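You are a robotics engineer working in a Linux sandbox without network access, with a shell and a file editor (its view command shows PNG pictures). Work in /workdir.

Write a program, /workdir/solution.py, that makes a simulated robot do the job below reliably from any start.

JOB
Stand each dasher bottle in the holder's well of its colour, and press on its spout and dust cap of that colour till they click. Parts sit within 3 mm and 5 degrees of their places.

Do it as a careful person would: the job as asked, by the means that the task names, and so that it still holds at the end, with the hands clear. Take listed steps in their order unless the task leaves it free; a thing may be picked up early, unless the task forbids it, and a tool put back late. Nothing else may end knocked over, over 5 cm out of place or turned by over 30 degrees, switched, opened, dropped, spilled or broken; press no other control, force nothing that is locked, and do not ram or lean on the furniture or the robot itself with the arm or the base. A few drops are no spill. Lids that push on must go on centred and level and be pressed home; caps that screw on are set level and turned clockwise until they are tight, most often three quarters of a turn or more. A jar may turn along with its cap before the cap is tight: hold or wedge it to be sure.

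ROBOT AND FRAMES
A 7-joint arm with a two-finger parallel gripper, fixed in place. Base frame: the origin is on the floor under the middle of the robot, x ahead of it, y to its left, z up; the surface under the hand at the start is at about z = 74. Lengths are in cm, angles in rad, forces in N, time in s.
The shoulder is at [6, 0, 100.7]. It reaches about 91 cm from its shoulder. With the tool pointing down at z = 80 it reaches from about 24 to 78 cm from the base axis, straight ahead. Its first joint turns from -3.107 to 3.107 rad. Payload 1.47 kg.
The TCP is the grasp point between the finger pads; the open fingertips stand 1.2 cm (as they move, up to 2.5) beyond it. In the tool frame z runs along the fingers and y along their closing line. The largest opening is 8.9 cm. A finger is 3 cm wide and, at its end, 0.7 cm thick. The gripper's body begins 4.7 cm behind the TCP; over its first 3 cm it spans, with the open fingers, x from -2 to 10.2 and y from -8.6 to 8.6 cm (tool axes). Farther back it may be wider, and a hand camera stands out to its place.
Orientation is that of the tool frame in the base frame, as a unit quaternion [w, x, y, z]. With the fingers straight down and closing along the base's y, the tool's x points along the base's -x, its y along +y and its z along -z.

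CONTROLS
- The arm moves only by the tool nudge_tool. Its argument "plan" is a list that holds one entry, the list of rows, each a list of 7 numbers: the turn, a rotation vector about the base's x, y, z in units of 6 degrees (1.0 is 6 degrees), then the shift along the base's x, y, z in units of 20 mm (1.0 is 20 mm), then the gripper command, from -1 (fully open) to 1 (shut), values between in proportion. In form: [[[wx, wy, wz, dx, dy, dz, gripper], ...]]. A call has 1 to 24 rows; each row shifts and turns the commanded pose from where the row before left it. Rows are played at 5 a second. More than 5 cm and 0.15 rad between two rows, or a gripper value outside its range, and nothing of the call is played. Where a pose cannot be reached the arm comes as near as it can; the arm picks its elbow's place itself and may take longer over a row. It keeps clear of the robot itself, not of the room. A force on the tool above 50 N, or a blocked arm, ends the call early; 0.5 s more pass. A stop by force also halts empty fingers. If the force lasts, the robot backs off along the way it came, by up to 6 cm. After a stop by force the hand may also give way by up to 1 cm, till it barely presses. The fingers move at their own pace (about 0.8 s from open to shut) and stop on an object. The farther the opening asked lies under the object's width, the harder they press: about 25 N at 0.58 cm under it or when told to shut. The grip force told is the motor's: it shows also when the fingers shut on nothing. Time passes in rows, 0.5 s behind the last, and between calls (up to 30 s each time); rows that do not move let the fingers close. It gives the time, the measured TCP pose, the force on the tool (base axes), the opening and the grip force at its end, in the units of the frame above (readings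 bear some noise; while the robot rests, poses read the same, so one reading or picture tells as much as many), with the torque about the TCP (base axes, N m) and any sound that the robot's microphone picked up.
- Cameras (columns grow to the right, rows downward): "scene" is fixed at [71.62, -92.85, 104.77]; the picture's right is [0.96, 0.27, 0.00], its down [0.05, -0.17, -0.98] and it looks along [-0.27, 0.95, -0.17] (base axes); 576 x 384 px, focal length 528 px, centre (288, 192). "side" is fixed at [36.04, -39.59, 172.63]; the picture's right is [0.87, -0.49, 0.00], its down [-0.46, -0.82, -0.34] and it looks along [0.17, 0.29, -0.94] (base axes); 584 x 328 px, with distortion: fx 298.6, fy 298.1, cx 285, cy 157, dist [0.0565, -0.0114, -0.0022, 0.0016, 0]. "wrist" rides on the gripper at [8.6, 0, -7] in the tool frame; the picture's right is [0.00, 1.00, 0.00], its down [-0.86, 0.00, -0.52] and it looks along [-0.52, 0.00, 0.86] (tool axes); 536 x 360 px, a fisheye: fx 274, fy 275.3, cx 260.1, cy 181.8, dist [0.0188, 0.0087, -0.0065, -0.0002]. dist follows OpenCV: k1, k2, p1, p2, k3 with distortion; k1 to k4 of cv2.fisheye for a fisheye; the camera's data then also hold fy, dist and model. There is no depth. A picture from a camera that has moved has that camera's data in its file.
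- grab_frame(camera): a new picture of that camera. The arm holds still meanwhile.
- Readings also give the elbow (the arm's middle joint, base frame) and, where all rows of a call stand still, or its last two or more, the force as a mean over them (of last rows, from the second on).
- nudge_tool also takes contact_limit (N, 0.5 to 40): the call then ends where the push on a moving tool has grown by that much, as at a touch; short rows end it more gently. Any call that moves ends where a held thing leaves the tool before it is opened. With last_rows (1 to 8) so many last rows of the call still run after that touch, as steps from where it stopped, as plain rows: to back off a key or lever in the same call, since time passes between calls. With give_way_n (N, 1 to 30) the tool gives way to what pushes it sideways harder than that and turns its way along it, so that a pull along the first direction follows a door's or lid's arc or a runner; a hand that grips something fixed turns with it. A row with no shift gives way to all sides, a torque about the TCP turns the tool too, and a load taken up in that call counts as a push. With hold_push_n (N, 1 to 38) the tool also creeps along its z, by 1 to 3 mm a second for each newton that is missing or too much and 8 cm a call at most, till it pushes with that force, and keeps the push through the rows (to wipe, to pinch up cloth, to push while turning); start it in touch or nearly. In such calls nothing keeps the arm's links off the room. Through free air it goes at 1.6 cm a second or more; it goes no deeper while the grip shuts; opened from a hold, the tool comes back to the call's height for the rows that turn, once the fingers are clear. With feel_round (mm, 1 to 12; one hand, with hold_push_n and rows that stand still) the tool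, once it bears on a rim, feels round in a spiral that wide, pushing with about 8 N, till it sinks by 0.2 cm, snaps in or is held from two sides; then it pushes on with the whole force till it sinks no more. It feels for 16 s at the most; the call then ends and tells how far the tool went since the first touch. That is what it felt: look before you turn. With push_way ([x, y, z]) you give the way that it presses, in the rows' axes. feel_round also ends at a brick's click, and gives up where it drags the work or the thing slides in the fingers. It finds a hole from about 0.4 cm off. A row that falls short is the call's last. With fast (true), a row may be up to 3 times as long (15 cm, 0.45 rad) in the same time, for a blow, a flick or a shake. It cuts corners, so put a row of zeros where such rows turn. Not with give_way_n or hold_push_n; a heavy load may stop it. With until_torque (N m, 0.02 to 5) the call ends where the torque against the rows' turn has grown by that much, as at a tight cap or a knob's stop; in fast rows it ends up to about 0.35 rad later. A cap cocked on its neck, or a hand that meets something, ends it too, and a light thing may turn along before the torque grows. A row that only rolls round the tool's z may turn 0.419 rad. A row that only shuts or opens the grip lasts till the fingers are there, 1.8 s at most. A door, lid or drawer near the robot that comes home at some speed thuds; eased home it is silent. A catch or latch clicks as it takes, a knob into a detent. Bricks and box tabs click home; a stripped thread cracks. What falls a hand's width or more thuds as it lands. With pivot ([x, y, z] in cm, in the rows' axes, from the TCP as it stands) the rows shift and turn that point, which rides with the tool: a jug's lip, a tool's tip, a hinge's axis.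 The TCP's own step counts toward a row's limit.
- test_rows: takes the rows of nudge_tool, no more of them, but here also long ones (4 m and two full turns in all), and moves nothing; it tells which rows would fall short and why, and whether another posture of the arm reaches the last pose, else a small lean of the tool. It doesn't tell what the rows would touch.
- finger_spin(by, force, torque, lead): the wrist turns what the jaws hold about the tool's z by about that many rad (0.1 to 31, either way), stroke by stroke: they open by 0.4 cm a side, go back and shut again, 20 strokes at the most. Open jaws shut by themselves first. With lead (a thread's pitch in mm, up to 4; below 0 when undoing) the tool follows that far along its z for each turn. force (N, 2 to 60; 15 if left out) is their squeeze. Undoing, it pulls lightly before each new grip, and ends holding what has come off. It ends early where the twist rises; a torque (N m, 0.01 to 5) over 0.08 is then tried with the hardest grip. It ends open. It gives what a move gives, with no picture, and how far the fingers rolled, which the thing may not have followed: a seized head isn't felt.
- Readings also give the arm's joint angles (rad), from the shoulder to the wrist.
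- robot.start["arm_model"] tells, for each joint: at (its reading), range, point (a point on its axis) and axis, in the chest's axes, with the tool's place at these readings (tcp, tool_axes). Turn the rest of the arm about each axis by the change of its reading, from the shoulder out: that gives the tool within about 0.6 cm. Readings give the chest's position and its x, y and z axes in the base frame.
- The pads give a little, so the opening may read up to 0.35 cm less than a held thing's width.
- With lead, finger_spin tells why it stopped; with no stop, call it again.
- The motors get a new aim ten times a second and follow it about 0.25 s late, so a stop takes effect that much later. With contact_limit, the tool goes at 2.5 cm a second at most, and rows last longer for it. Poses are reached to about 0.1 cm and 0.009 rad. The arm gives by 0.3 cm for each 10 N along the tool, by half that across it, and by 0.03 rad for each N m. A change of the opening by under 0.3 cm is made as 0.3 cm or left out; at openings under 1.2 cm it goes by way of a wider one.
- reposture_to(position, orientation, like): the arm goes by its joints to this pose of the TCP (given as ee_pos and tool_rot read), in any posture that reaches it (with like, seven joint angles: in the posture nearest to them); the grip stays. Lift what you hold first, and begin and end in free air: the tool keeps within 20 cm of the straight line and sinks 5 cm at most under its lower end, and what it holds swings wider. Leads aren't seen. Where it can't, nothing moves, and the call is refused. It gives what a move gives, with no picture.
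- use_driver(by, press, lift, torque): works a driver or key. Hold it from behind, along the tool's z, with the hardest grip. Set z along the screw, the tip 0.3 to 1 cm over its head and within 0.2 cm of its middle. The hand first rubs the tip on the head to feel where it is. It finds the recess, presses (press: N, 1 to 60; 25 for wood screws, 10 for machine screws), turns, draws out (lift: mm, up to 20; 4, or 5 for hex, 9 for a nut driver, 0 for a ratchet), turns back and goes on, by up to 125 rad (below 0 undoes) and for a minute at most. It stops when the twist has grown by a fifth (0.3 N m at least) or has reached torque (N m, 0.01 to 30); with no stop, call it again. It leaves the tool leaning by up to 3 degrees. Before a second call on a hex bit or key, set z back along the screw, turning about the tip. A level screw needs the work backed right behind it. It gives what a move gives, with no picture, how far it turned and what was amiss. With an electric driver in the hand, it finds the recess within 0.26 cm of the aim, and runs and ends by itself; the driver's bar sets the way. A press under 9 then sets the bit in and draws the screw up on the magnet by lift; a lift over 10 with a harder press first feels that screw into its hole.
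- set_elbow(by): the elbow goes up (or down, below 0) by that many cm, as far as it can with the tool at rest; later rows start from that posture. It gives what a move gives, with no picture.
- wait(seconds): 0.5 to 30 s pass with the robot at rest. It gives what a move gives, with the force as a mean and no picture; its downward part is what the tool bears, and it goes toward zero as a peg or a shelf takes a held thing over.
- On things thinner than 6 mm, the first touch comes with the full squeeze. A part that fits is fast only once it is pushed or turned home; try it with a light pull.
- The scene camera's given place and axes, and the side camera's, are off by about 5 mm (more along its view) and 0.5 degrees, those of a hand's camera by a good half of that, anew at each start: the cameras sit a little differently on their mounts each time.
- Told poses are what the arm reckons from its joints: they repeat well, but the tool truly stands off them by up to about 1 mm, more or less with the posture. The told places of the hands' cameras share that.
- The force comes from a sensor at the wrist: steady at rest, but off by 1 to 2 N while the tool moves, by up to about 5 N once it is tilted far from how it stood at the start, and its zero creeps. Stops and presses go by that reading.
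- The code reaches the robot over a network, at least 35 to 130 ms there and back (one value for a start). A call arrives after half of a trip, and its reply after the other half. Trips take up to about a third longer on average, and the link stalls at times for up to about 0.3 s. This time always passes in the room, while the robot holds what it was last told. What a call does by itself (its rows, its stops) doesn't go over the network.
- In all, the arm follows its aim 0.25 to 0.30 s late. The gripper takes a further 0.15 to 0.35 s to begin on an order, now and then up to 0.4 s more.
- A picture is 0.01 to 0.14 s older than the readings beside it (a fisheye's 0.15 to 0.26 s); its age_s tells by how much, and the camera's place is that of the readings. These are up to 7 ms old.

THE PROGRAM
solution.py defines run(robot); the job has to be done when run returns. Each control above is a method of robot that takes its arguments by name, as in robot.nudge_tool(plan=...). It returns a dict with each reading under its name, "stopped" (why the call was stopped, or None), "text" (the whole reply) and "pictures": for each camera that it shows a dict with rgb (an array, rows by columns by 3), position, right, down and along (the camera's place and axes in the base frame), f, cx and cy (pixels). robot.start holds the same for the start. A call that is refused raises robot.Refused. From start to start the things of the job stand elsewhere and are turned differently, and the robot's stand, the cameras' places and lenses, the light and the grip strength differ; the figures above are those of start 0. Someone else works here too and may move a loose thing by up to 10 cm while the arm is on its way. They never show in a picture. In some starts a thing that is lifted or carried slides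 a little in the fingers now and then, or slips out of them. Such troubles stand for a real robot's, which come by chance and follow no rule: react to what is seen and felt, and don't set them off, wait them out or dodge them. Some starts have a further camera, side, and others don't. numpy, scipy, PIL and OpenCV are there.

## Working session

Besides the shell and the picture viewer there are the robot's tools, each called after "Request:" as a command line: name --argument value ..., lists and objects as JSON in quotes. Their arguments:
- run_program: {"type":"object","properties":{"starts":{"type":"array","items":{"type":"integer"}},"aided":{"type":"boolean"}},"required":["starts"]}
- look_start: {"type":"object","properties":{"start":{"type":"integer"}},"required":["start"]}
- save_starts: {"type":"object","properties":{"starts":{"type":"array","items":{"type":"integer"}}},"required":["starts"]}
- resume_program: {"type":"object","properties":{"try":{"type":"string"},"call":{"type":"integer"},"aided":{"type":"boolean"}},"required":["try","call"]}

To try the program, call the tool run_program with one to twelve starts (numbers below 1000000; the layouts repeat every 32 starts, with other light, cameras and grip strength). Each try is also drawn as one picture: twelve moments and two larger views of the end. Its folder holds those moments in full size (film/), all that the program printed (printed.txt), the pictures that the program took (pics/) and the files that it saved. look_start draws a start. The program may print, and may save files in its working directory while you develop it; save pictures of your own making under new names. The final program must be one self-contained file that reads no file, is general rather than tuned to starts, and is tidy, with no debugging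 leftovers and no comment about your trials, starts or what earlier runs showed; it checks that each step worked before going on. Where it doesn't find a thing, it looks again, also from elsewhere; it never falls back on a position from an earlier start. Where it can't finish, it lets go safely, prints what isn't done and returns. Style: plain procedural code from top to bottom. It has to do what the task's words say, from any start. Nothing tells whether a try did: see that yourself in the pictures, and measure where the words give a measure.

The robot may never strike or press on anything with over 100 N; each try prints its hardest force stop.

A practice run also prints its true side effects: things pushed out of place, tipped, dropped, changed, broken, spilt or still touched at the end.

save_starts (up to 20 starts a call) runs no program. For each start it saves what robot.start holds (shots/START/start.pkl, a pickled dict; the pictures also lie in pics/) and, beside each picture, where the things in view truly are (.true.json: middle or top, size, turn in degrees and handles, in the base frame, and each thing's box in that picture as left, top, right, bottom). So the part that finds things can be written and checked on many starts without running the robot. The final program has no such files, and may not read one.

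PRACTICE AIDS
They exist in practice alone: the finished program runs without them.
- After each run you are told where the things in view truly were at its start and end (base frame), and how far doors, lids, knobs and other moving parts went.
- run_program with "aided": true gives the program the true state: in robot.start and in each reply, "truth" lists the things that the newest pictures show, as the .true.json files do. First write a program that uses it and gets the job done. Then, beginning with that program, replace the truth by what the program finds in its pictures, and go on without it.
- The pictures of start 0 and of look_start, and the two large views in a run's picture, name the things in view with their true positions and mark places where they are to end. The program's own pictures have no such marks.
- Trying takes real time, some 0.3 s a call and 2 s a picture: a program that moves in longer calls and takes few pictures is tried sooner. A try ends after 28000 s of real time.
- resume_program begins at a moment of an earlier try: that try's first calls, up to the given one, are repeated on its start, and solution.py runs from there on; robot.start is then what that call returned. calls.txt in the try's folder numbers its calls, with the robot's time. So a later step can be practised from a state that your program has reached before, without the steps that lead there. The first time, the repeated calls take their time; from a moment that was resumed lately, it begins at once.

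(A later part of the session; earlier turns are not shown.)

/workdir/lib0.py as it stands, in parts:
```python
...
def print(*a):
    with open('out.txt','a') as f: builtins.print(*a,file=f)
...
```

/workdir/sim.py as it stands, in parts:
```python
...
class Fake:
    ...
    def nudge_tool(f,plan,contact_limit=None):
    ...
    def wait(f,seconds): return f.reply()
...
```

View /workdir/v/ev.png

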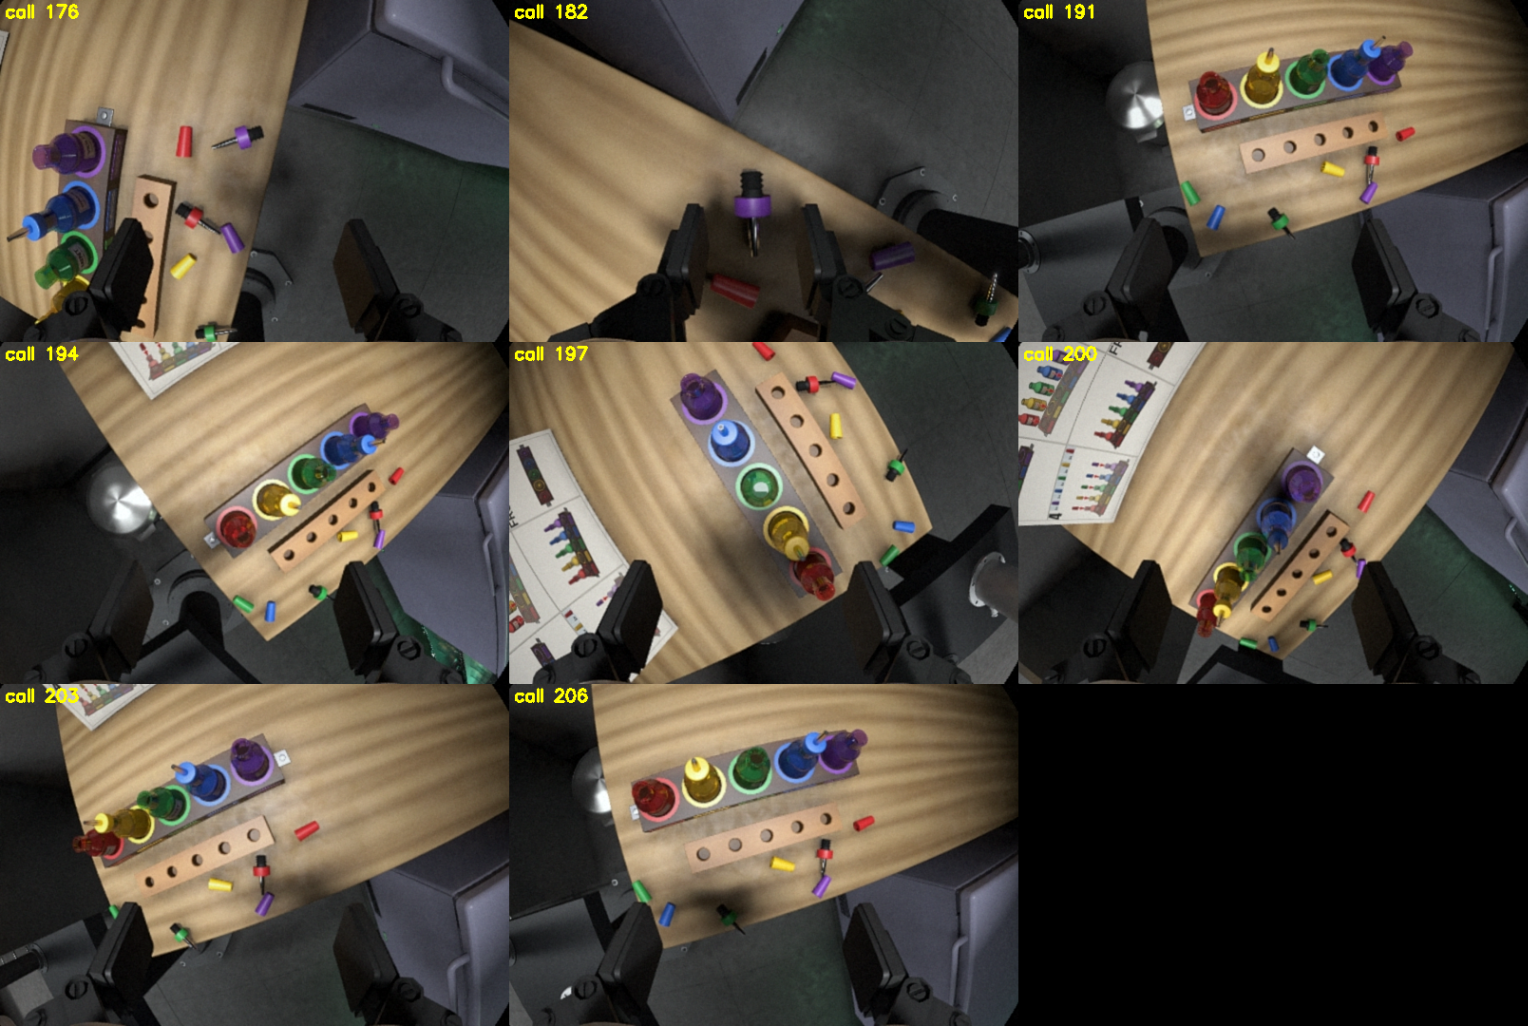

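```bash
cd /workdir && cat > probe.py <<'E'
def run(robot):
    s = robot.start
    print({k: s[k] for k in s if k not in ("pictures", "truth", "arm_model", "text")})
    print(s.get("text"))
    for t in s.get("truth", []):
        if "purple spout" in t["name"]:
            print("start", t)
    for k in range(3):
        for cam in ("scene", "wrist"):
            r = robot.grab_frame(camera=cam)
            for t in r.get("truth", []):
                if "purple spout" in t["name"]:
                    print(cam, r.get("time"), t)
        robot.wait(seconds=0.5)
E
cp probe.py solution.py
```

```text
(no output)
```

Request:
resume_program --try "034_start274" --call 183 --aided true

```text
start 274: the program ran to its end; ended at 359 s after 9 calls; force stops 0; side effects: dasher purple spout on the floor; picture: runs/035_start274/film.png
truly, at the start (base frame, cm): red dasher bottle middle [55.2, 51.2, 79.2], turned -27.0 degrees; yellow dasher bottle middle [47.4, 45.8, 79.2], turned -152.0 degrees; green dasher bottle middle [56.5, 38.3, 79.2], turned 30.0 degrees; blue dasher bottle middle [44.7, 38.6, 79.2], turned 77.0 degrees; purple dasher bottle middle [70.7, 40.2, 79.2], turned 44.0 degrees; red spout middle [56.7, 16.7, 75.3], turned 167.0 degrees; red dust cap middle [65.6, 20.3, 74.8], turned 7.0 degrees; yellow spout middle [36.1, 47.0, 75.3], turned 69.0 degrees; yellow dust cap middle [49.9, 17.6, 74.8], turned -31.0 degrees; green spout middle [39.9, 11.6, 75.3], turned -149.0 degrees; green dust cap middle [27.5, 19.9, 74.8], turned 106.0 degrees; blue spout middle [29.6, 27.7, 75.3], turned -25.0 degrees; blue dust cap middle [30.5, 15.4, 74.8], turned 50.0 degrees; purple spout middle [67.1, 14.3, 75.3], turned -157.0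 degrees; purple dust cap middle [55.4, 12.4, 74.8], turned 123.0 degrees
truly, at the end (base frame, cm): red dasher bottle middle [34.9, 31.9, 80.2], turned 3.0 degrees; yellow dasher bottle middle [41.7, 32.1, 80.2], turned -168.0 degrees; green dasher bottle middle [48.5, 32.0, 80.2], turned 30.0 degrees; blue dasher bottle middle [55.3, 31.9, 80.2], turned 62.0 degrees; purple dasher bottle middle [62.1, 32.0, 80.2], turned 44.0 degrees; red spout middle [56.7, 16.7, 75.3], turned 167.0 degrees; red dust cap middle [65.6, 20.3, 74.8], turned 7.0 degrees; yellow spout middle [41.7, 32.1, 86.9], turned 67.0 degrees; yellow dust cap middle [49.9, 17.6, 74.8], turned -31.0 degrees; green spout middle [39.9, 11.6, 75.3], turned -149.0 degrees; green dust cap middle [27.5, 19.9, 74.8], turned 106.0 degrees; blue spout middle [55.3, 31.9, 86.9], turned -159.0 degrees; blue dust cap middle [30.5, 15.4, 74.8], turned 50.0 degrees; purple spout middle [78.2, 17.2, 1.3], turned 169.0 degrees; purple dust cap middle [55.4, 12.4, 74.8], turned 123.0 degrees; spout block middle [48.5, 22.7, 75.3], turned 0.0 degrees
{'stopped': None, 'time': 356.0, 'ee_pos': [66.77, 14.84, 77.1], 'tool_rot': [0.129, 0.838, -0.481, 0.224], 'wrist_force': [-1.5, -0.2, 0.1], 'ft_torque': [0.0, -0.19, 0.08], 'opening': 4.39, 'finger_force': 0.1, 'joint angles': [0.475, 0.749, -0.119, 1.62, -0.628, 0.803, 1.883], 'elbow': [27.41, 10.3, 118.6], "joints allow a turn about the tool's z of": [2.094, -5.061], 'chest position': [-0.0, -0.01, 100.7], 'chest axes': [[1.0, 0.0, 0.0], [0.0, 1.0, 0.0], [0.0, 0.0, 1.0]], 'heard': 'thud'}
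time: 356.0
ee_pos: [66.77, 14.84, 77.1]
tool_rot: [0.129, 0.838, -0.481, 0.224]
wrist_force: [-1.5, -0.2, 0.1]
ft_torque: [0.0, -0.19, 0.08]
opening: 4.39
finger_force: 0.1
joint angles: [0.475, 0.749, -0.119, 1.62, -0.628, 0.803, 1.883]
elbow: [27.41, 10.3, 118.6]
joints allow a turn about the tool's z of: [2.094, -5.061]
chest position: [-0.0, -0.01, 100.7]
chest axes: [[1.0, 0.0, 0.0], [0.0, 1.0, 0.0], [0.0, 0.0, 1.0]]
heard: thud
start {'name': 'purple spout', 'centre': [78.2, 17.2, 1.3], 'size': [2.6, 2.6, 6.1], 'yaw': 169.0, 'tilt': 91, 'foot_top_z': [-0.3, 2.8]}
scene None {'name': 'purple spout', 'centre': [78.2, 17.2, 1.3], 'size': [2.6, 2.6, 6.1], 'yaw': 169.0, 'tilt': 91, 'foot_top_z': [-0.3, 2.8]}
wrist None {'name': 'purple spout', 'centre': [78.2, 17.2, 1.3], 'size': [2.6, 2.6, 6.1], 'yaw': 169.0, 'tilt': 91, 'foot_top_z': [-0.3, 2.8]}
scene None {'name': 'purple spout', 'centre': [78.2, 17.2, 1.3], 'size': [2.6, 2.6, 6.1], 'yaw': 169.0, 'tilt': 91, 'foot_top_z': [-0.3, 2.8]}
wrist None {'name': 'purple spout', 'centre': [78.2, 17.2, 1.3], 'size': [2.6, 2.6, 6.1], 'yaw': 169.0, 'tilt': 91, 'foot_top_z': [-0.3, 2.8]}
scene None {'name': 'purple spout', 'centre': [78.2, 17.2, 1.3], 'size': [2.6, 2.6, 6.1], 'yaw': 169.0, 'tilt': 91, 'foot_top_z': [-0.3, 2.8]}
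wrist None {'name': 'purple spout', 'centre': [78.2, 17.2, 1.3], 'size': [2.6, 2.6, 6.1], 'yaw': 169.0, 'tilt': 91, 'foot_top_z': [-0.3, 2.8]}
```

```bash
cd /workdir && cp solution_v7_final.py solution.py && ls runs | tail -3
```

```text
034_start276
034_start277
035_start274
```

```bash
cd /workdir && cat > probe.py <<'E'
import numpy as np
def run(robot):
    s = robot.start
    print(s.get("text"))
    def show(tag):
        r = robot.grab_frame(camera="wrist")
        for t in r.get("truth", []):
            if "purple spout" in t["name"]:
                print(tag, t)
    show("start")
    r = robot.wait(seconds=3)
    print(r["time"], r["ee_pos"], r["tool_rot"], r.get("heard"))
    show("after wait")
    goal = np.array([66.77, 14.84, 77.1])
    d = (goal - np.array(r["ee_pos"])) / 12
    g = 1 - 2 * 4.4 / 8.88
    for k in range(12):
        r = robot.nudge_tool(plan=[[[0, 0, 0, *(d / 2).tolist(), g]]], contact_limit=5)
        print(r["time"], r["ee_pos"], r["wrist_force"], r["stopped"], r.get("heard"))
        show(k)
E
cp probe.py solution.py
```

```text
(no output)
```

Request:
resume_program --try "034_start274" --call 182 --aided true

```text
start 274: the program ran to its end; ended at 367 s after 27 calls; force stops 0; side effects: dasher purple spout on the floor; picture: runs/036_start274/film.png
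truly, at the start (base frame, cm): red dasher bottle middle [55.2, 51.2, 79.2], turned -27.0 degrees; yellow dasher bottle middle [47.4, 45.8, 79.2], turned -152.0 degrees; green dasher bottle middle [56.5, 38.3, 79.2], turned 30.0 degrees; blue dasher bottle middle [44.7, 38.6, 79.2], turned 77.0 degrees; purple dasher bottle middle [70.7, 40.2, 79.2], turned 44.0 degrees; red spout middle [56.7, 16.7, 75.3], turned 167.0 degrees; red dust cap middle [65.6, 20.3, 74.8], turned 7.0 degrees; yellow spout middle [36.1, 47.0, 75.3], turned 69.0 degrees; yellow dust cap middle [49.9, 17.6, 74.8], turned -31.0 degrees; green spout middle [39.9, 11.6, 75.3], turned -149.0 degrees; green dust cap middle [27.5, 19.9, 74.8], turned 106.0 degrees; blue spout middle [29.6, 27.7, 75.3], turned -25.0 degrees; blue dust cap middle [30.5, 15.4, 74.8], turned 50.0 degrees; purple spout middle [67.1, 14.3, 75.3], turned -157.0 degrees; purple dust cap middle [55.4, 12.4, 74.8], turned 123.0 degrees
truly, at the end (base frame, cm): red dasher bottle middle [34.9, 31.9, 80.2], turned 3.0 degrees; yellow dasher bottle middle [41.7, 32.1, 80.2], turned -168.0 degrees; green dasher bottle middle [48.5, 32.0, 80.2], turned 30.0 degrees; blue dasher bottle middle [55.3, 31.9, 80.2], turned 62.0 degrees; purple dasher bottle middle [62.1, 32.0, 80.2], turned 44.0 degrees; red spout middle [56.7, 16.7, 75.3], turned 167.0 degrees; red dust cap middle [65.6, 20.3, 74.8], turned 7.0 degrees; yellow spout middle [41.7, 32.1, 86.9], turned 67.0 degrees; yellow dust cap middle [49.9, 17.6, 74.8], turned -31.0 degrees; green spout middle [39.9, 11.6, 75.3], turned -149.0 degrees; green dust cap middle [27.5, 19.9, 74.8], turned 106.0 degrees; blue spout middle [55.3, 31.9, 86.9], turned -159.0 degrees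; blue dust cap middle [30.5, 15.4, 74.8], turned 50.0 degrees; purple spout middle [78.2, 17.2, 1.3], turned 169.0 degrees; purple dust cap middle [55.4, 12.4, 74.8], turned 123.0 degrees; spout block middle [48.5, 22.7, 75.3], turned 0.0 degrees
3.7, 76.8]}
356.4 [66.77, 14.9, 83.1] [0.131, 0.83, -0.495, 0.222] None
after wait {'name': 'purple spout', 'centre': [67.1, 14.3, 75.3], 'size': [2.6, 2.6, 6.1], 'yaw': -157.0, 'tilt': 91, 'foot_top_z': [73.7, 76.8]}
357.2 [66.78, 14.9, 82.54] [-1.6, -0.1, 0.2] None None
0 {'name': 'purple spout', 'centre': [67.1, 14.3, 75.3], 'size': [2.6, 2.6, 6.1], 'yaw': -157.0, 'tilt': 91, 'foot_top_z': [73.7, 76.8]}
358.1 [66.76, 14.86, 82.15] [-1.2, 0.0, 0.3] None None
1 {'name': 'purple spout', 'centre': [71.8, 8.6, 75.2], 'size': [2.6, 2.6, 6.1], 'yaw': 159.0, 'tilt': 95, 'foot_top_z': [73.4, 77.0]}
358.9 [66.79, 14.85, 81.61] [-1.4, -0.1, 0.1] None thud
2 {'name': 'purple spout', 'centre': [77.7, 15.9, 1.7], 'size': [2.6, 2.6, 6.1], 'yaw': 113.0, 'tilt': 80, 'foot_top_z': [-0.3, 3.7]}
359.7 [66.78, 14.87, 81.08] [-1.2, -0.1, 0.2] None None
3 {'name': 'purple spout', 'centre': [78.2, 17.2, 1.3], 'size': [2.6, 2.6, 6.1], 'yaw': 169.0, 'tilt': 91, 'foot_top_z': [-0.3, 2.8]}
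360.6 [66.76, 14.78, 80.57] [-1.0, -0.2, -0.1] None None
4 {'name': 'purple spout', 'centre': [78.2, 17.2, 1.3], 'size': [2.6, 2.6, 6.1], 'yaw': 169.0, 'tilt': 91, 'foot_top_z': [-0.3, 2.8]}
361.4 [66.77, 14.79, 80.11] [-1.0, -0.4, 0.3] None None
5 {'name': 'purple spout', 'centre': [78.2, 17.2, 1.3], 'size': [2.6, 2.6, 6.1], 'yaw': 169.0, 'tilt': 91, 'foot_top_z': [-0.3, 2.8]}
362.2 [66.82, 14.83, 79.61] [-1.0, -0.1, 0.0] None None
6 {'name': 'purple spout', 'centre': [78.2, 17.2, 1.3], 'size': [2.6, 2.6, 6.1], 'yaw': 169.0, 'tilt': 91, 'foot_top_z': [-0.3, 2.8]}
363.1 [66.77, 14.76, 79.11] [-1.3, -0.4, 0.2] None None
7 {'name': 'purple spout', 'centre': [78.2, 17.2, 1.3], 'size': [2.6, 2.6, 6.1], 'yaw': 169.0, 'tilt': 91, 'foot_top_z': [-0.3, 2.8]}
363.9 [66.79, 14.79, 78.59] [-1.3, 0.0, 0.2] None None
8 {'name': 'purple spout', 'centre': [78.2, 17.2, 1.3], 'size': [2.6, 2.6, 6.1], 'yaw': 169.0, 'tilt': 91, 'foot_top_z': [-0.3, 2.8]}
364.7 [66.82, 14.8, 78.13] [-1.0, -0.1, -0.1] None None
9 {'name': 'purple spout', 'centre': [78.2, 17.2, 1.3], 'size': [2.6, 2.6, 6.1], 'yaw': 169.0, 'tilt': 91, 'foot_top_z': [-0.3, 2.8]}
365.6 [66.79, 14.78, 77.54] [-1.2, 0.2, 0.4] None None
10 {'name': 'purple spout', 'centre': [78.2, 17.2, 1.3], 'size': [2.6, 2.6, 6.1], 'yaw': 169.0, 'tilt': 91, 'foot_top_z': [-0.3, 2.8]}
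366.6 [66.74, 14.75, 77.07] [-1.0, 0.3, 0.4] None None
11 {'name': 'purple spout', 'centre': [78.2, 17.2, 1.3], 'size': [2.6, 2.6, 6.1], 'yaw': 169.0, 'tilt': 91, 'foot_top_z': [-0.3, 2.8]}
```

```bash
cd /workdir && cp solution_v7_final.py solution.py && ls runs | tail -2
```

```text
035_start274
036_start274
```

```bash
cd /workdir && cmp solution.py solution_v7_final.py && echo same
```

```text
same
```

Request:
run_program --starts '[278,280,282,283,284,285,286,287,306,302,313,317]'

```text
start 278: the program ran to its end; ended at 868 s after 440 calls; force stops 0; side effects: none; picture: runs/037_start278/film.png
truly, at the start (base frame, cm): red dasher bottle middle [52.3, 37.2, 79.2], turned 3.0 degrees; yellow dasher bottle middle [52.7, 51.5, 79.2], turned -158.0 degrees; green dasher bottle middle [62.3, 45.8, 79.2], turned -105.0 degrees; blue dasher bottle middle [20.7, 49.7, 79.2], turned 62.0 degrees; purple dasher bottle middle [47.3, 22.3, 79.2], turned 125.0 degrees; red spout middle [61.4, 34.1, 75.3], turned 171.0 degrees; red dust cap middle [57.7, 18.0, 74.8], turned 94.0 degrees; yellow spout middle [53.7, 28.6, 75.3], turned -65.0 degrees; yellow dust cap middle [32.4, 59.5, 74.8], turned -120.0 degrees; green spout middle [42.7, 50.6, 75.3], turned 176.0 degrees; green dust cap middle [25.8, 30.6, 74.8], turned 121.0 degrees; blue spout middle [43.2, 63.5, 75.3], turned 27.0 degrees; blue dust cap middle [17.2, 39.3, 74.8], turned -166.0 degrees; purple spout middle [31.7, 25.0, 75.3], turned -164.0 degrees; purple dust cap middle [15.0, 46.4, 74.8], turned -70.0 degrees; spout block middle [32.7, 34.8, 75.3], turned -45.0 degrees
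truly, at the end (base frame, cm): red dasher bottle middle [29.5, 51.0, 80.2], turned 33.0 degrees; yellow dasher bottle middle [34.4, 46.2, 80.2], turned -158.0 degrees; green dasher bottle middle [39.1, 41.3, 80.2], turned -91.0 degrees; blue dasher bottle middle [44.0, 36.5, 80.2], turned 32.0 degrees; purple dasher bottle middle [48.9, 31.7, 80.2], turned 125.0 degrees; red spout middle [29.5, 51.0, 86.9], turned 144.0 degrees; red dust cap middle [29.5, 51.0, 88.6], turned 167.0 degrees; yellow spout middle [34.4, 46.2, 86.9], turned -145.0 degrees; yellow dust cap middle [34.4, 46.2, 88.6], turned -127.0 degrees; green spout middle [39.1, 41.3, 86.9], turned -158.0 degrees; green dust cap middle [39.1, 41.3, 88.6], turned -119.0 degrees; blue spout middle [44.0, 36.5, 86.9], turned 97.0 degrees; blue dust cap middle [44.0, 36.5, 88.6], turned -115.0 degrees; purple spout middle [48.9, 31.7, 86.9], turned -2.0 degrees; purple dust cap middle [48.9, 31.7, 88.6], turned -40.0 degrees; spout block middle [32.7, 34.8, 75.3], turned -45.0 degrees
The purple spout was not picked up.
All bottles stand in their wells with spouts and dust caps on.

start 280: the program ran to its end; ended at 857 s after 448 calls; force stops 0; side effects: none; picture: runs/037_start280/film.png
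truly, at the start (base frame, cm): red dasher bottle middle [22.9, 35.4, 79.2], turned -164.0 degrees; yellow dasher bottle middle [33.1, 61.5, 79.2], turned 77.0 degrees; green dasher bottle middle [49.5, 64.5, 79.2], turned -71.0 degrees; blue dasher bottle middle [25.7, 61.2, 79.2], turned 17.0 degrees; purple dasher bottle middle [24.9, 69.4, 79.2], turned -21.0 degrees; red spout middle [34.4, 71.0, 75.3], turned 108.0 degrees; red dust cap middle [50.4, 34.8, 74.8], turned -119.0 degrees; yellow spout middle [58.0, 37.8, 75.3], turned -31.0 degrees; yellow dust cap middle [14.2, 64.8, 74.8], turned 43.0 degrees; green spout middle [15.2, 31.1, 75.3], turned -79.0 degrees; green dust cap middle [42.7, 63.5, 74.8], turned -4.0 degrees; blue spout middle [47.5, 51.4, 78.1], turned 125.0 degrees; blue dust cap middle [51.6, 41.8, 74.8], turned 148.0 degrees; purple spout middle [13.5, 57.6, 75.3], turned -87.0 degrees; purple dust cap middle [15.5, 37.5, 74.8], turned 147.0 degrees; spout block middle [33.5, 42.7, 75.3], turned 0.0 degrees
truly, at the end (base frame, cm): red dasher bottle middle [19.9, 52.1, 80.2], turned -149.0 degrees; yellow dasher bottle middle [26.8, 51.9, 80.2], turned 77.0 degrees; green dasher bottle middle [33.6, 52.0, 80.2], turned -71.0 degrees; blue dasher bottle middle [40.3, 52.0, 80.2], turned 2.0 degrees; purple dasher bottle middle [47.2, 51.9, 80.2], turned -35.0 degrees; red spout middle [19.9, 52.1, 86.9], turned 174.0 degrees; red dust cap middle [19.9, 52.1, 88.6], turned 159.0 degrees; yellow spout middle [26.8, 51.9, 86.9], turned -112.0 degrees; yellow dust cap middle [26.8, 51.9, 88.6], turned -87.0 degrees; green spout middle [33.6, 52.0, 86.9], turned -111.0 degrees; green dust cap middle [33.6, 52.0, 88.6], turned -98.0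 degrees; blue spout middle [40.3, 52.0, 86.9], turned 81.0 degrees; blue dust cap middle [40.3, 52.0, 88.6], turned -98.0 degrees; purple spout middle [47.2, 51.9, 86.9], turned 1.0 degrees; purple dust cap middle [47.2, 51.9, 88.6], turned -103.0 degrees; spout block middle [33.5, 42.7, 75.3], turned 0.0 degrees
All bottles stand in their wells with spouts and dust caps on.

start 282: the program ran to its end; ended at 858 s after 446 calls; force stops 0; side effects: none; picture: runs/037_start282/film.png
truly, at the start (base frame, cm): red dasher bottle middle [62.3, 31.5, 79.2], turned 45.0 degrees; yellow dasher bottle middle [28.2, 51.7, 79.2], turned -179.0 degrees; green dasher bottle middle [28.6, 60.4, 79.2], turned 173.0 degrees; blue dasher bottle middle [52.6, 51.1, 79.2], turned -17.0 degrees; purple dasher bottle middle [59.6, 53.0, 79.2], turned -3.0 degrees; red spout middle [43.9, 56.5, 75.3], turned 171.0 degrees; red dust cap middle [71.6, 30.2, 74.8], turned 37.0 degrees; yellow spout middle [69.2, 39.9, 75.3], turned 83.0 degrees; yellow dust cap middle [25.2, 30.3, 74.8], turned 153.0 degrees; green spout middle [25.4, 20.0, 75.3], turned -171.0 degrees; green dust cap middle [43.9, 25.7, 74.8], turned 110.0 degrees; blue spout middle [32.8, 26.6, 75.3], turned -111.0 degrees; blue dust cap middle [42.0, 49.8, 74.8], turned 17.0 degrees; purple spout middle [56.1, 59.7, 75.3], turned -59.0 degrees; purple dust cap middle [35.2, 53.7, 74.8], turned 28.0 degrees
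truly, at the end (base frame, cm): red dasher bottle middle [29.9, 42.1, 80.2], turned 75.0 degrees; yellow dasher bottle middle [36.8, 42.0, 80.2], turned 167.0 degrees; green dasher bottle middle [43.5, 41.9, 80.2], turned 158.0 degrees; blue dasher bottle middle [50.4, 42.0, 80.2], turned -32.0 degrees; purple dasher bottle middle [57.2, 41.9, 80.2], turned -3.0 degrees; red spout middle [29.9, 42.1, 86.9], turned 130.0 degrees; red dust cap middle [29.9, 42.1, 88.6], turned 93.0 degrees; yellow spout middle [36.8, 42.0, 86.9], turned -53.0 degrees; yellow dust cap middle [36.8, 42.0, 88.6], turned 119.0 degrees; green spout middle [43.5, 41.9, 86.9], turned -67.0 degrees; green dust cap middle [43.5, 41.9, 88.6], turned -38.0 degrees; blue spout middle [50.4, 42.0, 86.9], turned -146.0 degrees; blue dust cap middle [50.4, 42.0, 88.6], turned -143.0 degrees; purple spout middle [57.2, 41.9, 86.9], turned -52.0 degrees; purple dust cap middle [57.2, 41.9, 88.6], turned -130.0 degrees; spout block middle [43.5, 32.7, 75.3], turned 0.0 degrees
All bottles stand in their wells with spouts and dust caps on.

start 283: the program ran to its end; ended at 881 s after 457 calls; force stops 0; side effects: none; picture: runs/037_start283/film.png
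truly, at the start (base frame, cm): red dasher bottle middle [59.6, 29.9, 79.2], turned -74.0 degrees; yellow dasher bottle middle [44.2, 46.7, 79.2], turned 82.0 degrees; green dasher bottle middle [57.2, 17.5, 79.2], turned -66.0 degrees; blue dasher bottle middle [31.5, 53.9, 79.2], turned 0.0 degrees; purple dasher bottle middle [50.0, 13.8, 79.2], turned -56.0 degrees; red spout middle [26.5, 18.5, 75.3], turned 131.0 degrees; red dust cap middle [14.8, 32.8, 74.8], turned 68.0 degrees; yellow spout middle [21.1, 40.1, 75.3], turned -109.0 degrees; yellow dust cap middle [11.3, 35.7, 74.8], turned 45.0 degrees; green spout middle [44.3, 29.8, 78.1], turned 126.0 degrees; green dust cap middle [65.7, 22.0, 74.8], turned 173.0 degrees; blue spout middle [32.0, 13.6, 75.3], turned 130.0 degrees; blue dust cap middle [24.3, 24.6, 74.8], turned -166.0 degrees; purple spout middle [48.6, 52.6, 75.3], turned -154.0 degrees; purple dust cap middle [37.8, 49.8, 74.8], turned 145.0 degrees; spout block middle [32.7, 27.7, 75.3], turned -45.0 degrees
truly, at the end (base frame, cm): red dasher bottle middle [29.6, 44.0, 80.2], turned -44.0 degrees; yellow dasher bottle middle [34.4, 39.2, 80.2], turned 95.0 degrees; green dasher bottle middle [39.2, 34.3, 80.2], turned -37.0 degrees; blue dasher bottle middle [44.1, 29.5, 80.2], turned -30.0 degrees; purple dasher bottle middle [49.0, 24.7, 80.2], turned -41.0 degrees; red spout middle [29.6, 44.0, 86.9], turned 128.0 degrees; red dust cap middle [29.6, 44.0, 88.6], turned 131.0 degrees; yellow spout middle [34.4, 39.2, 86.9], turned 97.0 degrees; yellow dust cap middle [34.4, 39.2, 88.6], turned -169.0 degrees; green spout middle [39.2, 34.3, 86.9], turned 126.0 degrees; green dust cap middle [39.2, 34.3, 88.6], turned -167.0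 degrees; blue spout middle [44.1, 29.5, 86.9], turned -7.0 degrees; blue dust cap middle [44.1, 29.5, 88.6], turned -140.0 degrees; purple spout middle [49.0, 24.7, 86.9], turned -38.0 degrees; purple dust cap middle [49.0, 24.7, 88.6], turned -13.0 degrees; spout block middle [32.7, 27.7, 75.3], turned -45.0 degrees
All bottles stand in their wells with spouts and dust caps on.

start 284: the program ran to its end; ended at 848 s after 442 calls; force stops 0; side effects: none; picture: runs/037_start284/film.png
truly, at the start (base frame, cm): red dasher bottle middle [53.2, 21.8, 79.2], turned -138.0 degrees; yellow dasher bottle middle [58.5, 16.6, 79.2], turned -2.0 degrees; green dasher bottle middle [72.9, 4.4, 79.2], turned 10.0 degrees; blue dasher bottle middle [47.7, 26.8, 79.2], turned -2.0 degrees; purple dasher bottle middle [48.6, 17.0, 79.2], turned 33.0 degrees; red spout middle [52.4, 10.1, 75.3], turned 165.0 degrees; red dust cap middle [63.7, -25.8, 74.8], turned -159.0 degrees; yellow spout middle [69.0, -19.4, 75.3], turned 76.0 degrees; yellow dust cap middle [27.3, -1.0, 74.8], turned 32.0 degrees; green spout middle [48.4, -17.5, 75.3], turned 104.0 degrees; green dust cap middle [69.8, -11.0, 74.8], turned -140.0 degrees; blue spout middle [66.4, 12.6, 75.3], turned 81.0 degrees; blue dust cap middle [75.4, -3.5, 74.8], turned -68.0 degrees; purple spout middle [61.7, 2.0, 75.3], turned 146.0 degrees; purple dust cap middle [60.8, -15.6, 74.8], turned 68.0 degrees; spout block middle [43.3, -4.1, 75.3], turned -45.0 degrees
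truly, at the end (base frame, cm): red dasher bottle middle [40.2, 12.0, 80.2], turned -139.0 degrees; yellow dasher bottle middle [45.0, 7.4, 80.2], turned -17.0 degrees; green dasher bottle middle [49.8, 2.5, 80.2], turned 11.0 degrees; blue dasher bottle middle [54.7, -2.4, 80.2], turned -32.0 degrees; purple dasher bottle middle [59.5, -7.2, 80.2], turned 2.0 degrees; red spout middle [40.2, 12.0, 86.9], turned 21.0 degrees; red dust cap middle [40.2, 12.0, 88.6], turned 135.0 degrees; yellow spout middle [45.0, 7.4, 86.9], turned 34.0 degrees; yellow dust cap middle [45.0, 7.4, 88.6], turned 33.0 degrees; green spout middle [49.8, 2.5, 86.9], turned 32.0 degrees; green dust cap middle [49.8, 2.5, 88.6], turned 59.0 degrees; blue spout middle [54.7, -2.4, 86.9], turned -51.0 degrees; blue dust cap middle [54.7, -2.4, 88.6], turned 42.0 degrees; purple spout middle [59.5, -7.2, 86.9], turned -65.0 degrees; purple dust cap middle [59.5, -7.2, 88.6], turned 88.0 degrees; spout block middle [43.3, -4.1, 75.3], turned -45.0 degrees
The red dust cap was not picked up.
All bottles stand in their wells with spouts and dust caps on.

start 285: the program ran to its end; ended at 897 s after 442 calls; force stops 0; side effects: none; picture: runs/037_start285/film.png
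truly, at the start (base frame, cm): red dasher bottle middle [79.7, 5.7, 79.2], turned 110.0 degrees; yellow dasher bottle middle [65.9, 21.5, 79.2], turned -38.0 degrees; green dasher bottle middle [70.6, 17.2, 79.2], turned -49.0 degrees; blue dasher bottle middle [65.5, 11.0, 79.2], turned 79.0 degrees; purple dasher bottle middle [75.5, 12.0, 79.2], turned -131.0 degrees; red spout middle [53.8, -17.3, 75.3], turned -82.0 degrees; red dust cap middle [63.6, -22.3, 74.8], turned 15.0 degrees; yellow spout middle [82.7, -4.0, 75.3], turned 5.0 degrees; yellow dust cap middle [41.5, 17.6, 74.8], turned 72.0 degrees; green spout middle [56.4, 10.4, 78.1], turned -19.0 degrees; green dust cap middle [66.5, -15.5, 74.8], turned 33.0 degrees; blue spout middle [40.1, 0.0, 75.3], turned -60.0 degrees; blue dust cap middle [47.9, -8.8, 74.8], turned -54.0 degrees; purple spout middle [39.6, 9.4, 75.3], turned 97.0 degrees; purple dust cap middle [71.2, -11.8, 74.8], turned 95.0 degrees; spout block middle [53.9, -0.6, 75.3], turned -45.0 degrees
truly, at the end (base frame, cm): red dasher bottle middle [50.8, 15.7, 80.2], turned 124.0 degrees; yellow dasher bottle middle [55.8, 10.8, 80.2], turned -52.0 degrees; green dasher bottle middle [60.5, 6.0, 80.2], turned -49.0 degrees; blue dasher bottle middle [65.2, 1.3, 80.2], turned 63.0 degrees; purple dasher bottle middle [70.0, -3.6, 80.2], turned -146.0 degrees; red spout middle [50.8, 15.7, 86.9], turned 67.0 degrees; red dust cap middle [50.8, 15.7, 88.6], turned 77.0 degrees; yellow spout middle [55.8, 10.8, 86.9], turned -144.0 degrees; yellow dust cap middle [55.8, 10.8, 88.6], turned 58.0 degrees; green spout middle [60.5, 6.0, 86.9], turned 11.0 degrees; green dust cap middle [60.5, 6.0, 88.6], turned -127.0 degrees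; blue spout middle [65.2, 1.3, 86.9], turned -160.0 degrees; blue dust cap middle [65.2, 1.3, 88.6], turned 180.0 degrees; purple spout middle [70.0, -3.6, 86.9], turned -115.0 degrees; purple dust cap middle [70.0, -3.6, 88.6], turned -82.0 degrees; spout block middle [53.9, -0.6, 75.3], turned -45.0 degrees
All bottles stand in their wells with spouts and dust caps on.

start 286: the program ran to its end; ended at 779 s after 394 calls; force stops 0; side effects: none; picture: runs/037_start286/film.png
truly, at the start (base frame, cm): red dasher bottle middle [75.8, -1.0, 79.2], turned -53.0 degrees; yellow dasher bottle middle [56.3, 25.5, 79.2], turned -36.0 degrees; green dasher bottle middle [74.3, 7.8, 79.2], turned 54.0 degrees; blue dasher bottle middle [63.8, 18.0, 79.2], turned 172.0 degrees; purple dasher bottle middle [65.3, -14.9, 79.2], turned -66.0 degrees; red spout middle [37.6, -3.5, 75.3], turned 116.0 degrees; red dust cap middle [59.6, -18.7, 74.8], turned -110.0 degrees; yellow spout middle [73.7, -15.3, 75.3], turned 142.0 degrees; yellow dust cap middle [51.7, 19.6, 74.8], turned -99.0 degrees; green spout middle [68.9, -23.3, 75.3], turned 110.0 degrees; green dust cap middle [52.9, -18.2, 74.8], turned 93.0 degrees; blue spout middle [62.7, 7.8, 75.3], turned 13.0 degrees; blue dust cap middle [40.2, 9.4, 74.8], turned 84.0 degrees; purple spout middle [35.2, 3.5, 75.3], turned 124.0 degrees; purple dust cap middle [57.4, 11.8, 74.8], turned 15.0 degrees; dasher bottle leaflet middle [80.8, 23.0, 87.3], turned -45.0 degrees
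truly, at the end (base frame, cm): red dasher bottle middle [47.4, 12.1, 80.2], turned 7.0 degrees; yellow dasher bottle middle [52.2, 7.3, 80.2], turned -51.0 degrees; green dasher bottle middle [57.0, 2.4, 80.2], turned 53.0 degrees; blue dasher bottle middle [61.8, -2.4, 80.2], turned 157.0 degrees; purple dasher bottle middle [66.6, -7.2, 80.2], turned -66.0 degrees; red spout middle [47.4, 12.1, 86.9], turned 19.0 degrees; red dust cap middle [47.4, 12.1, 88.6], turned 58.0 degrees; yellow spout middle [52.2, 7.3, 86.9], turned 70.0 degrees; yellow dust cap middle [52.2, 7.3, 88.6], turned 36.0 degrees; green spout middle [57.0, 2.4, 86.9], turned 74.0 degrees; green dust cap middle [57.0, 2.4, 88.6], turned 71.0 degrees; blue spout middle [61.8, -2.4, 86.9], turned -80.0 degrees; blue dust cap middle [61.8, -2.4, 88.6], turned -130.0 degrees; purple spout middle [66.6, -7.2, 86.9], turned -98.0 degrees; purple dust cap middle [66.6, -7.2, 88.6], turned -73.0 degrees; spout block middle [50.3, -4.1, 75.3], turned -45.0 degrees
All bottles stand in their wells with spouts and dust caps on.

start 287: the program ran to its end; ended at 920 s after 480 calls; force stops 0; side effects: none; picture: runs/037_start287/film.png
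truly, at the start (base frame, cm): red dasher bottle middle [75.6, 35.3, 79.2], turned 60.0 degrees; yellow dasher bottle middle [26.4, 48.9, 79.2], turned 61.0 degrees; green dasher bottle middle [59.7, 40.7, 79.2], turned 23.0 degrees; blue dasher bottle middle [54.3, 50.2, 79.2], turned -23.0 degrees; purple dasher bottle middle [46.3, 62.0, 79.2], turned 129.0 degrees; red spout middle [53.3, 16.8, 75.3], turned -138.0 degrees; red dust cap middle [57.1, 26.2, 74.8], turned -58.0 degrees; yellow spout middle [25.4, 30.7, 75.3], turned -121.0 degrees; yellow dust cap middle [34.5, 28.3, 74.8], turned -129.0 degrees; green spout middle [20.6, 37.9, 75.3], turned 104.0 degrees; green dust cap middle [64.7, 25.8, 74.8], turned 118.0 degrees; blue spout middle [48.9, 15.3, 75.3], turned 170.0 degrees; blue dust cap middle [28.6, 36.3, 74.8], turned 46.0 degrees; purple spout middle [55.6, 32.4, 78.1], turned -24.0 degrees; purple dust cap middle [53.8, 64.4, 74.8], turned -126.0 degrees; spout block middle [39.7, 34.8, 75.3], turned -45.0 degrees
truly, at the end (base frame, cm): red dasher bottle middle [36.7, 51.1, 80.2], turned 90.0 degrees; yellow dasher bottle middle [41.5, 46.2, 80.2], turned 50.0 degrees; green dasher bottle middle [46.2, 41.4, 80.2], turned 38.0 degrees; blue dasher bottle middle [51.0, 36.5, 80.2], turned -34.0 degrees; purple dasher bottle middle [55.9, 31.7, 80.2], turned 100.0 degrees; red spout middle [36.7, 51.1, 86.9], turned -58.0 degrees; red dust cap middle [36.7, 51.1, 88.6], turned -142.0 degrees; yellow spout middle [41.5, 46.2, 86.9], turned -130.0 degrees; yellow dust cap middle [41.5, 46.2, 88.6], turned 34.0 degrees; green spout middle [46.2, 41.4, 86.9], turned -124.0 degrees; green dust cap middle [46.2, 41.4, 88.6], turned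 -145.0 degrees; blue spout middle [51.0, 36.5, 86.9], turned -157.0 degrees; blue dust cap middle [51.0, 36.5, 88.6], turned 126.0 degrees; purple spout middle [55.9, 31.7, 86.9], turned -8.0 degrees; purple dust cap middle [55.9, 31.7, 88.6], turned -81.0 degrees; spout block middle [39.7, 34.8, 75.3], turned -45.0 degrees
The blue dust cap slipped out of the fingers.
All bottles stand in their wells with spouts and dust caps on.

start 306: the program ran to its end; ended at 768 s after 397 calls; force stops 0; side effects: none; picture: runs/037_start306/film.png
truly, at the start (base frame, cm): red dasher bottle middle [55.2, 51.2, 79.2], turned -27.0 degrees; yellow dasher bottle middle [47.4, 45.8, 79.2], turned -152.0 degrees; green dasher bottle middle [56.5, 38.3, 79.2], turned 30.0 degrees; blue dasher bottle middle [44.7, 38.6, 79.2], turned 77.0 degrees; purple dasher bottle middle [70.7, 40.2, 79.2], turned 44.0 degrees; red spout middle [56.7, 16.7, 75.3], turned 167.0 degrees; red dust cap middle [65.6, 20.3, 74.8], turned 7.0 degrees; yellow spout middle [36.1, 47.0, 75.3], turned 69.0 degrees; yellow dust cap middle [49.9, 17.6, 74.8], turned -31.0 degrees; green spout middle [39.9, 11.6, 75.3], turned -149.0 degrees; green dust cap middle [27.5, 19.9, 74.8], turned 106.0 degrees; blue spout middle [29.6, 27.7, 75.3], turned -25.0 degrees; blue dust cap middle [30.5, 15.4, 74.8], turned 50.0 degrees; purple spout middle [67.1, 14.3, 75.3], turned -157.0 degrees; purple dust cap middle [55.4, 12.4, 74.8], turned 123.0 degrees
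truly, at the end (base frame, cm): red dasher bottle middle [35.0, 32.0, 80.2], turned 3.0 degrees; yellow dasher bottle middle [41.6, 31.9, 80.2], turned -152.0 degrees; green dasher bottle middle [48.6, 32.0, 80.2], turned 29.0 degrees; blue dasher bottle middle [55.4, 32.1, 80.2], turned 62.0 degrees; purple dasher bottle middle [62.1, 31.9, 80.2], turned 45.0 degrees; red spout middle [35.0, 32.0, 86.9], turned 84.0 degrees; red dust cap middle [35.0, 32.0, 88.6], turned 73.0 degrees; yellow spout middle [41.6, 31.9, 86.9], turned 72.0 degrees; yellow dust cap middle [41.6, 31.9, 88.6], turned 122.0 degrees; green spout middle [48.6, 32.0, 86.9], turned 115.0 degrees; green dust cap middle [48.6, 32.0, 88.6], turned -78.0 degrees; blue spout middle [55.4, 32.1, 86.9], turned -160.0 degrees; blue dust cap middle [55.4, 32.1, 88.6], turned 117.0 degrees; purple spout middle [62.1, 31.9, 86.9], turned -71.0 degrees; purple dust cap middle [62.1, 31.9, 88.6], turned -98.0 degrees; spout block middle [48.5, 22.7, 75.3], turned 0.0 degrees
All bottles stand in their wells with spouts and dust caps on.

start 302: the program ran to its end; ended at 961 s after 496 calls; force stops 0; side effects: none; picture: runs/037_start302/film.png
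truly, at the start (base frame, cm): red dasher bottle middle [39.1, 8.3, 79.2], turned 29.0 degrees; yellow dasher bottle middle [62.5, 6.4, 79.2], turned -12.0 degrees; green dasher bottle middle [54.1, -19.6, 79.2], turned -21.0 degrees; blue dasher bottle middle [83.3, -6.6, 79.2], turned -50.0 degrees; purple dasher bottle middle [56.7, 15.8, 79.2], turned 79.0 degrees; red spout middle [37.5, -4.9, 75.3], turned 108.0 degrees; red dust cap middle [55.7, 23.4, 74.8], turned 40.0 degrees; yellow spout middle [67.7, 14.7, 75.3], turned -159.0 degrees; yellow dust cap middle [45.1, -7.5, 74.8], turned 3.0 degrees; green spout middle [32.4, 3.7, 75.3], turned 129.0 degrees; green dust cap middle [72.1, -8.8, 75.0], turned 49.0 degrees; blue spout middle [63.5, -11.8, 75.3], turned -148.0 degrees; blue dust cap middle [66.4, -20.1, 74.8], turned 32.0 degrees; purple spout middle [75.9, -1.1, 75.3], turned -161.0 degrees; purple dust cap middle [51.1, -12.8, 74.8], turned -21.0 degrees; spout block middle [50.3, -4.1, 75.3], turned -45.0 degrees
truly, at the end (base frame, cm): red dasher bottle middle [47.3, 12.1, 80.2], turned 29.0 degrees; yellow dasher bottle middle [52.2, 7.4, 80.2], turned -14.0 degrees; green dasher bottle middle [57.0, 2.5, 80.2], turned 9.0 degrees; blue dasher bottle middle [61.7, -2.3, 80.2], turned -51.0 degrees; purple dasher bottle middle [66.5, -7.2, 80.2], turned 49.0 degrees; red spout middle [47.3, 12.1, 86.9], turned 37.0 degrees; red dust cap middle [47.3, 12.1, 88.6], turned 65.0 degrees; yellow spout middle [52.2, 7.4, 86.9], turned 50.0 degrees; yellow dust cap middle [52.2, 7.4, 88.6], turned 98.0 degrees; green spout middle [57.0, 2.5, 86.9], turned 51.0 degrees; green dust cap middle [57.0, 2.5, 88.6], turned 51.0 degrees; blue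 spout middle [61.7, -2.3, 86.9], turned -83.0 degrees; blue dust cap middle [61.7, -2.3, 88.6], turned -113.0 degrees; purple spout middle [66.5, -7.2, 86.9], turned -79.0 degrees; purple dust cap middle [66.5, -7.2, 88.6], turned -114.0 degrees; spout block middle [50.3, -4.1, 75.3], turned -45.0 degrees
The green dust cap was not picked up.
All bottles stand in their wells with spouts and dust caps on.

start 313: the program ran to its end; ended at 930 s after 432 calls; force stops 0; side effects: none; picture: runs/037_start313/film.png
truly, at the start (base frame, cm): red dasher bottle middle [78.2, 6.5, 79.2], turned -131.0 degrees; yellow dasher bottle middle [43.0, 5.8, 79.2], turned -171.0 degrees; green dasher bottle middle [72.9, -20.3, 79.2], turned -169.0 degrees; blue dasher bottle middle [65.8, 26.6, 79.2], turned -86.0 degrees; purple dasher bottle middle [60.0, 20.6, 79.2], turned 157.0 degrees; red spout middle [58.0, 7.6, 77.2], turned -134.0 degrees; red dust cap middle [49.7, -6.1, 74.8], turned -12.0 degrees; yellow spout middle [62.3, -18.5, 75.3], turned -164.0 degrees; yellow dust cap middle [57.2, -13.6, 74.8], turned 18.0 degrees; green spout middle [89.5, -2.5, 75.3], turned 47.0 degrees; green dust cap middle [54.1, -18.3, 74.8], turned -17.0 degrees; blue spout middle [82.6, -15.3, 75.3], turned 169.0 degrees; blue dust cap middle [71.1, -13.1, 74.8], turned -138.0 degrees; purple spout middle [39.1, 0.5, 75.3], turned -125.0 degrees; purple dust cap middle [46.8, -2.2, 74.8], turned -125.0 degrees; spout block middle [57.4, -4.1, 75.3], turned -45.0 degrees
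truly, at the end (base frame, cm): red dasher bottle middle [54.5, 12.1, 80.2], turned -117.0 degrees; yellow dasher bottle middle [59.3, 7.2, 80.2], turned -171.0 degrees; green dasher bottle middle [64.0, 2.5, 80.2], turned -139.0 degrees; blue dasher bottle middle [68.7, -2.4, 80.2], turned -117.0 degrees; purple dasher bottle middle [73.5, -7.1, 80.2], turned 127.0 degrees; red spout middle [54.5, 12.1, 86.9], turned -60.0 degrees; red dust cap middle [54.5, 12.1, 88.6], turned 89.0 degrees; yellow spout middle [59.3, 7.2, 86.9], turned -128.0 degrees; yellow dust cap middle [59.3, 7.2, 88.6], turned 73.0 degrees; green spout middle [64.0, 2.5, 86.9], turned 83.0 degrees; green dust cap middle [64.0, 2.5, 88.6], turned 169.0 degrees; blue spout middle [68.7, -2.4, 86.9], turned -113.0 degrees; blue dust cap middle [68.7, -2.4, 88.6], turned 178.0 degrees; purple spout middle [73.5, -7.1, 86.9], turned -169.0 degrees; purple dust cap middle [73.5, -7.1, 88.6], turned -125.0 degrees; spout block middle [57.4, -4.1, 75.3], turned -45.0 degrees
All bottles stand in their wells with spouts and dust caps on.

start 317: the program ran to its end; ended at 845 s after 430 calls; force stops 0; side effects: none; picture: runs/037_start317/film.png
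truly, at the start (base frame, cm): red dasher bottle middle [79.7, 5.7, 79.2], turned 110.0 degrees; yellow dasher bottle middle [65.9, 21.5, 79.2], turned -38.0 degrees; green dasher bottle middle [70.6, 17.2, 79.2], turned -49.0 degrees; blue dasher bottle middle [65.5, 11.0, 79.2], turned 79.0 degrees; purple dasher bottle middle [75.5, 12.0, 79.2], turned -131.0 degrees; red spout middle [53.8, -17.3, 75.3], turned -82.0 degrees; red dust cap middle [63.6, -22.3, 74.8], turned 15.0 degrees; yellow spout middle [82.7, -4.0, 75.3], turned 5.0 degrees; yellow dust cap middle [41.5, 17.6, 74.8], turned 72.0 degrees; green spout middle [56.4, 10.4, 78.1], turned -19.0 degrees; green dust cap middle [66.5, -15.5, 74.8], turned 33.0 degrees; blue spout middle [40.1, 0.0, 75.3], turned -60.0 degrees; blue dust cap middle [47.9, -8.8, 74.8], turned -54.0 degrees; purple spout middle [39.6, 9.4, 75.3], turned 97.0 degrees; purple dust cap middle [71.2, -11.8, 74.8], turned 95.0 degrees; spout block middle [53.9, -0.6, 75.3], turned -45.0 degrees
truly, at the end (base frame, cm): red dasher bottle middle [50.8, 15.7, 80.2], turned 125.0 degrees; yellow dasher bottle middle [55.6, 10.8, 80.2], turned -37.0 degrees; green dasher bottle middle [60.5, 6.0, 80.2], turned -48.0 degrees; blue dasher bottle middle [65.3, 1.1, 80.2], turned 64.0 degrees; purple dasher bottle middle [70.1, -3.5, 80.2], turned -146.0 degrees; red spout middle [50.8, 15.7, 86.9], turned 65.0 degrees; red dust cap middle [50.8, 15.7, 88.6], turned 81.0 degrees; yellow spout middle [55.6, 10.8, 86.9], turned -143.0 degrees; yellow dust cap middle [55.6, 10.8, 88.6], turned 90.0 degrees; green spout middle [60.5, 6.0, 86.9], turned 11.0 degrees; green dust cap middle [60.5, 6.0, 88.6], turned -102.0 degrees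; blue spout middle [65.3, 1.1, 86.9], turned -148.0 degrees; blue dust cap middle [65.3, 1.1, 88.6], turned -160.0 degrees; purple spout middle [70.1, -3.5, 86.9], turned -114.0 degrees; purple dust cap middle [70.1, -3.5, 88.6], turned -81.0 degrees; spout block middle [53.9, -0.6, 75.3], turned -45.0 degrees
All bottles stand in their wells with spouts and dust caps on.
```

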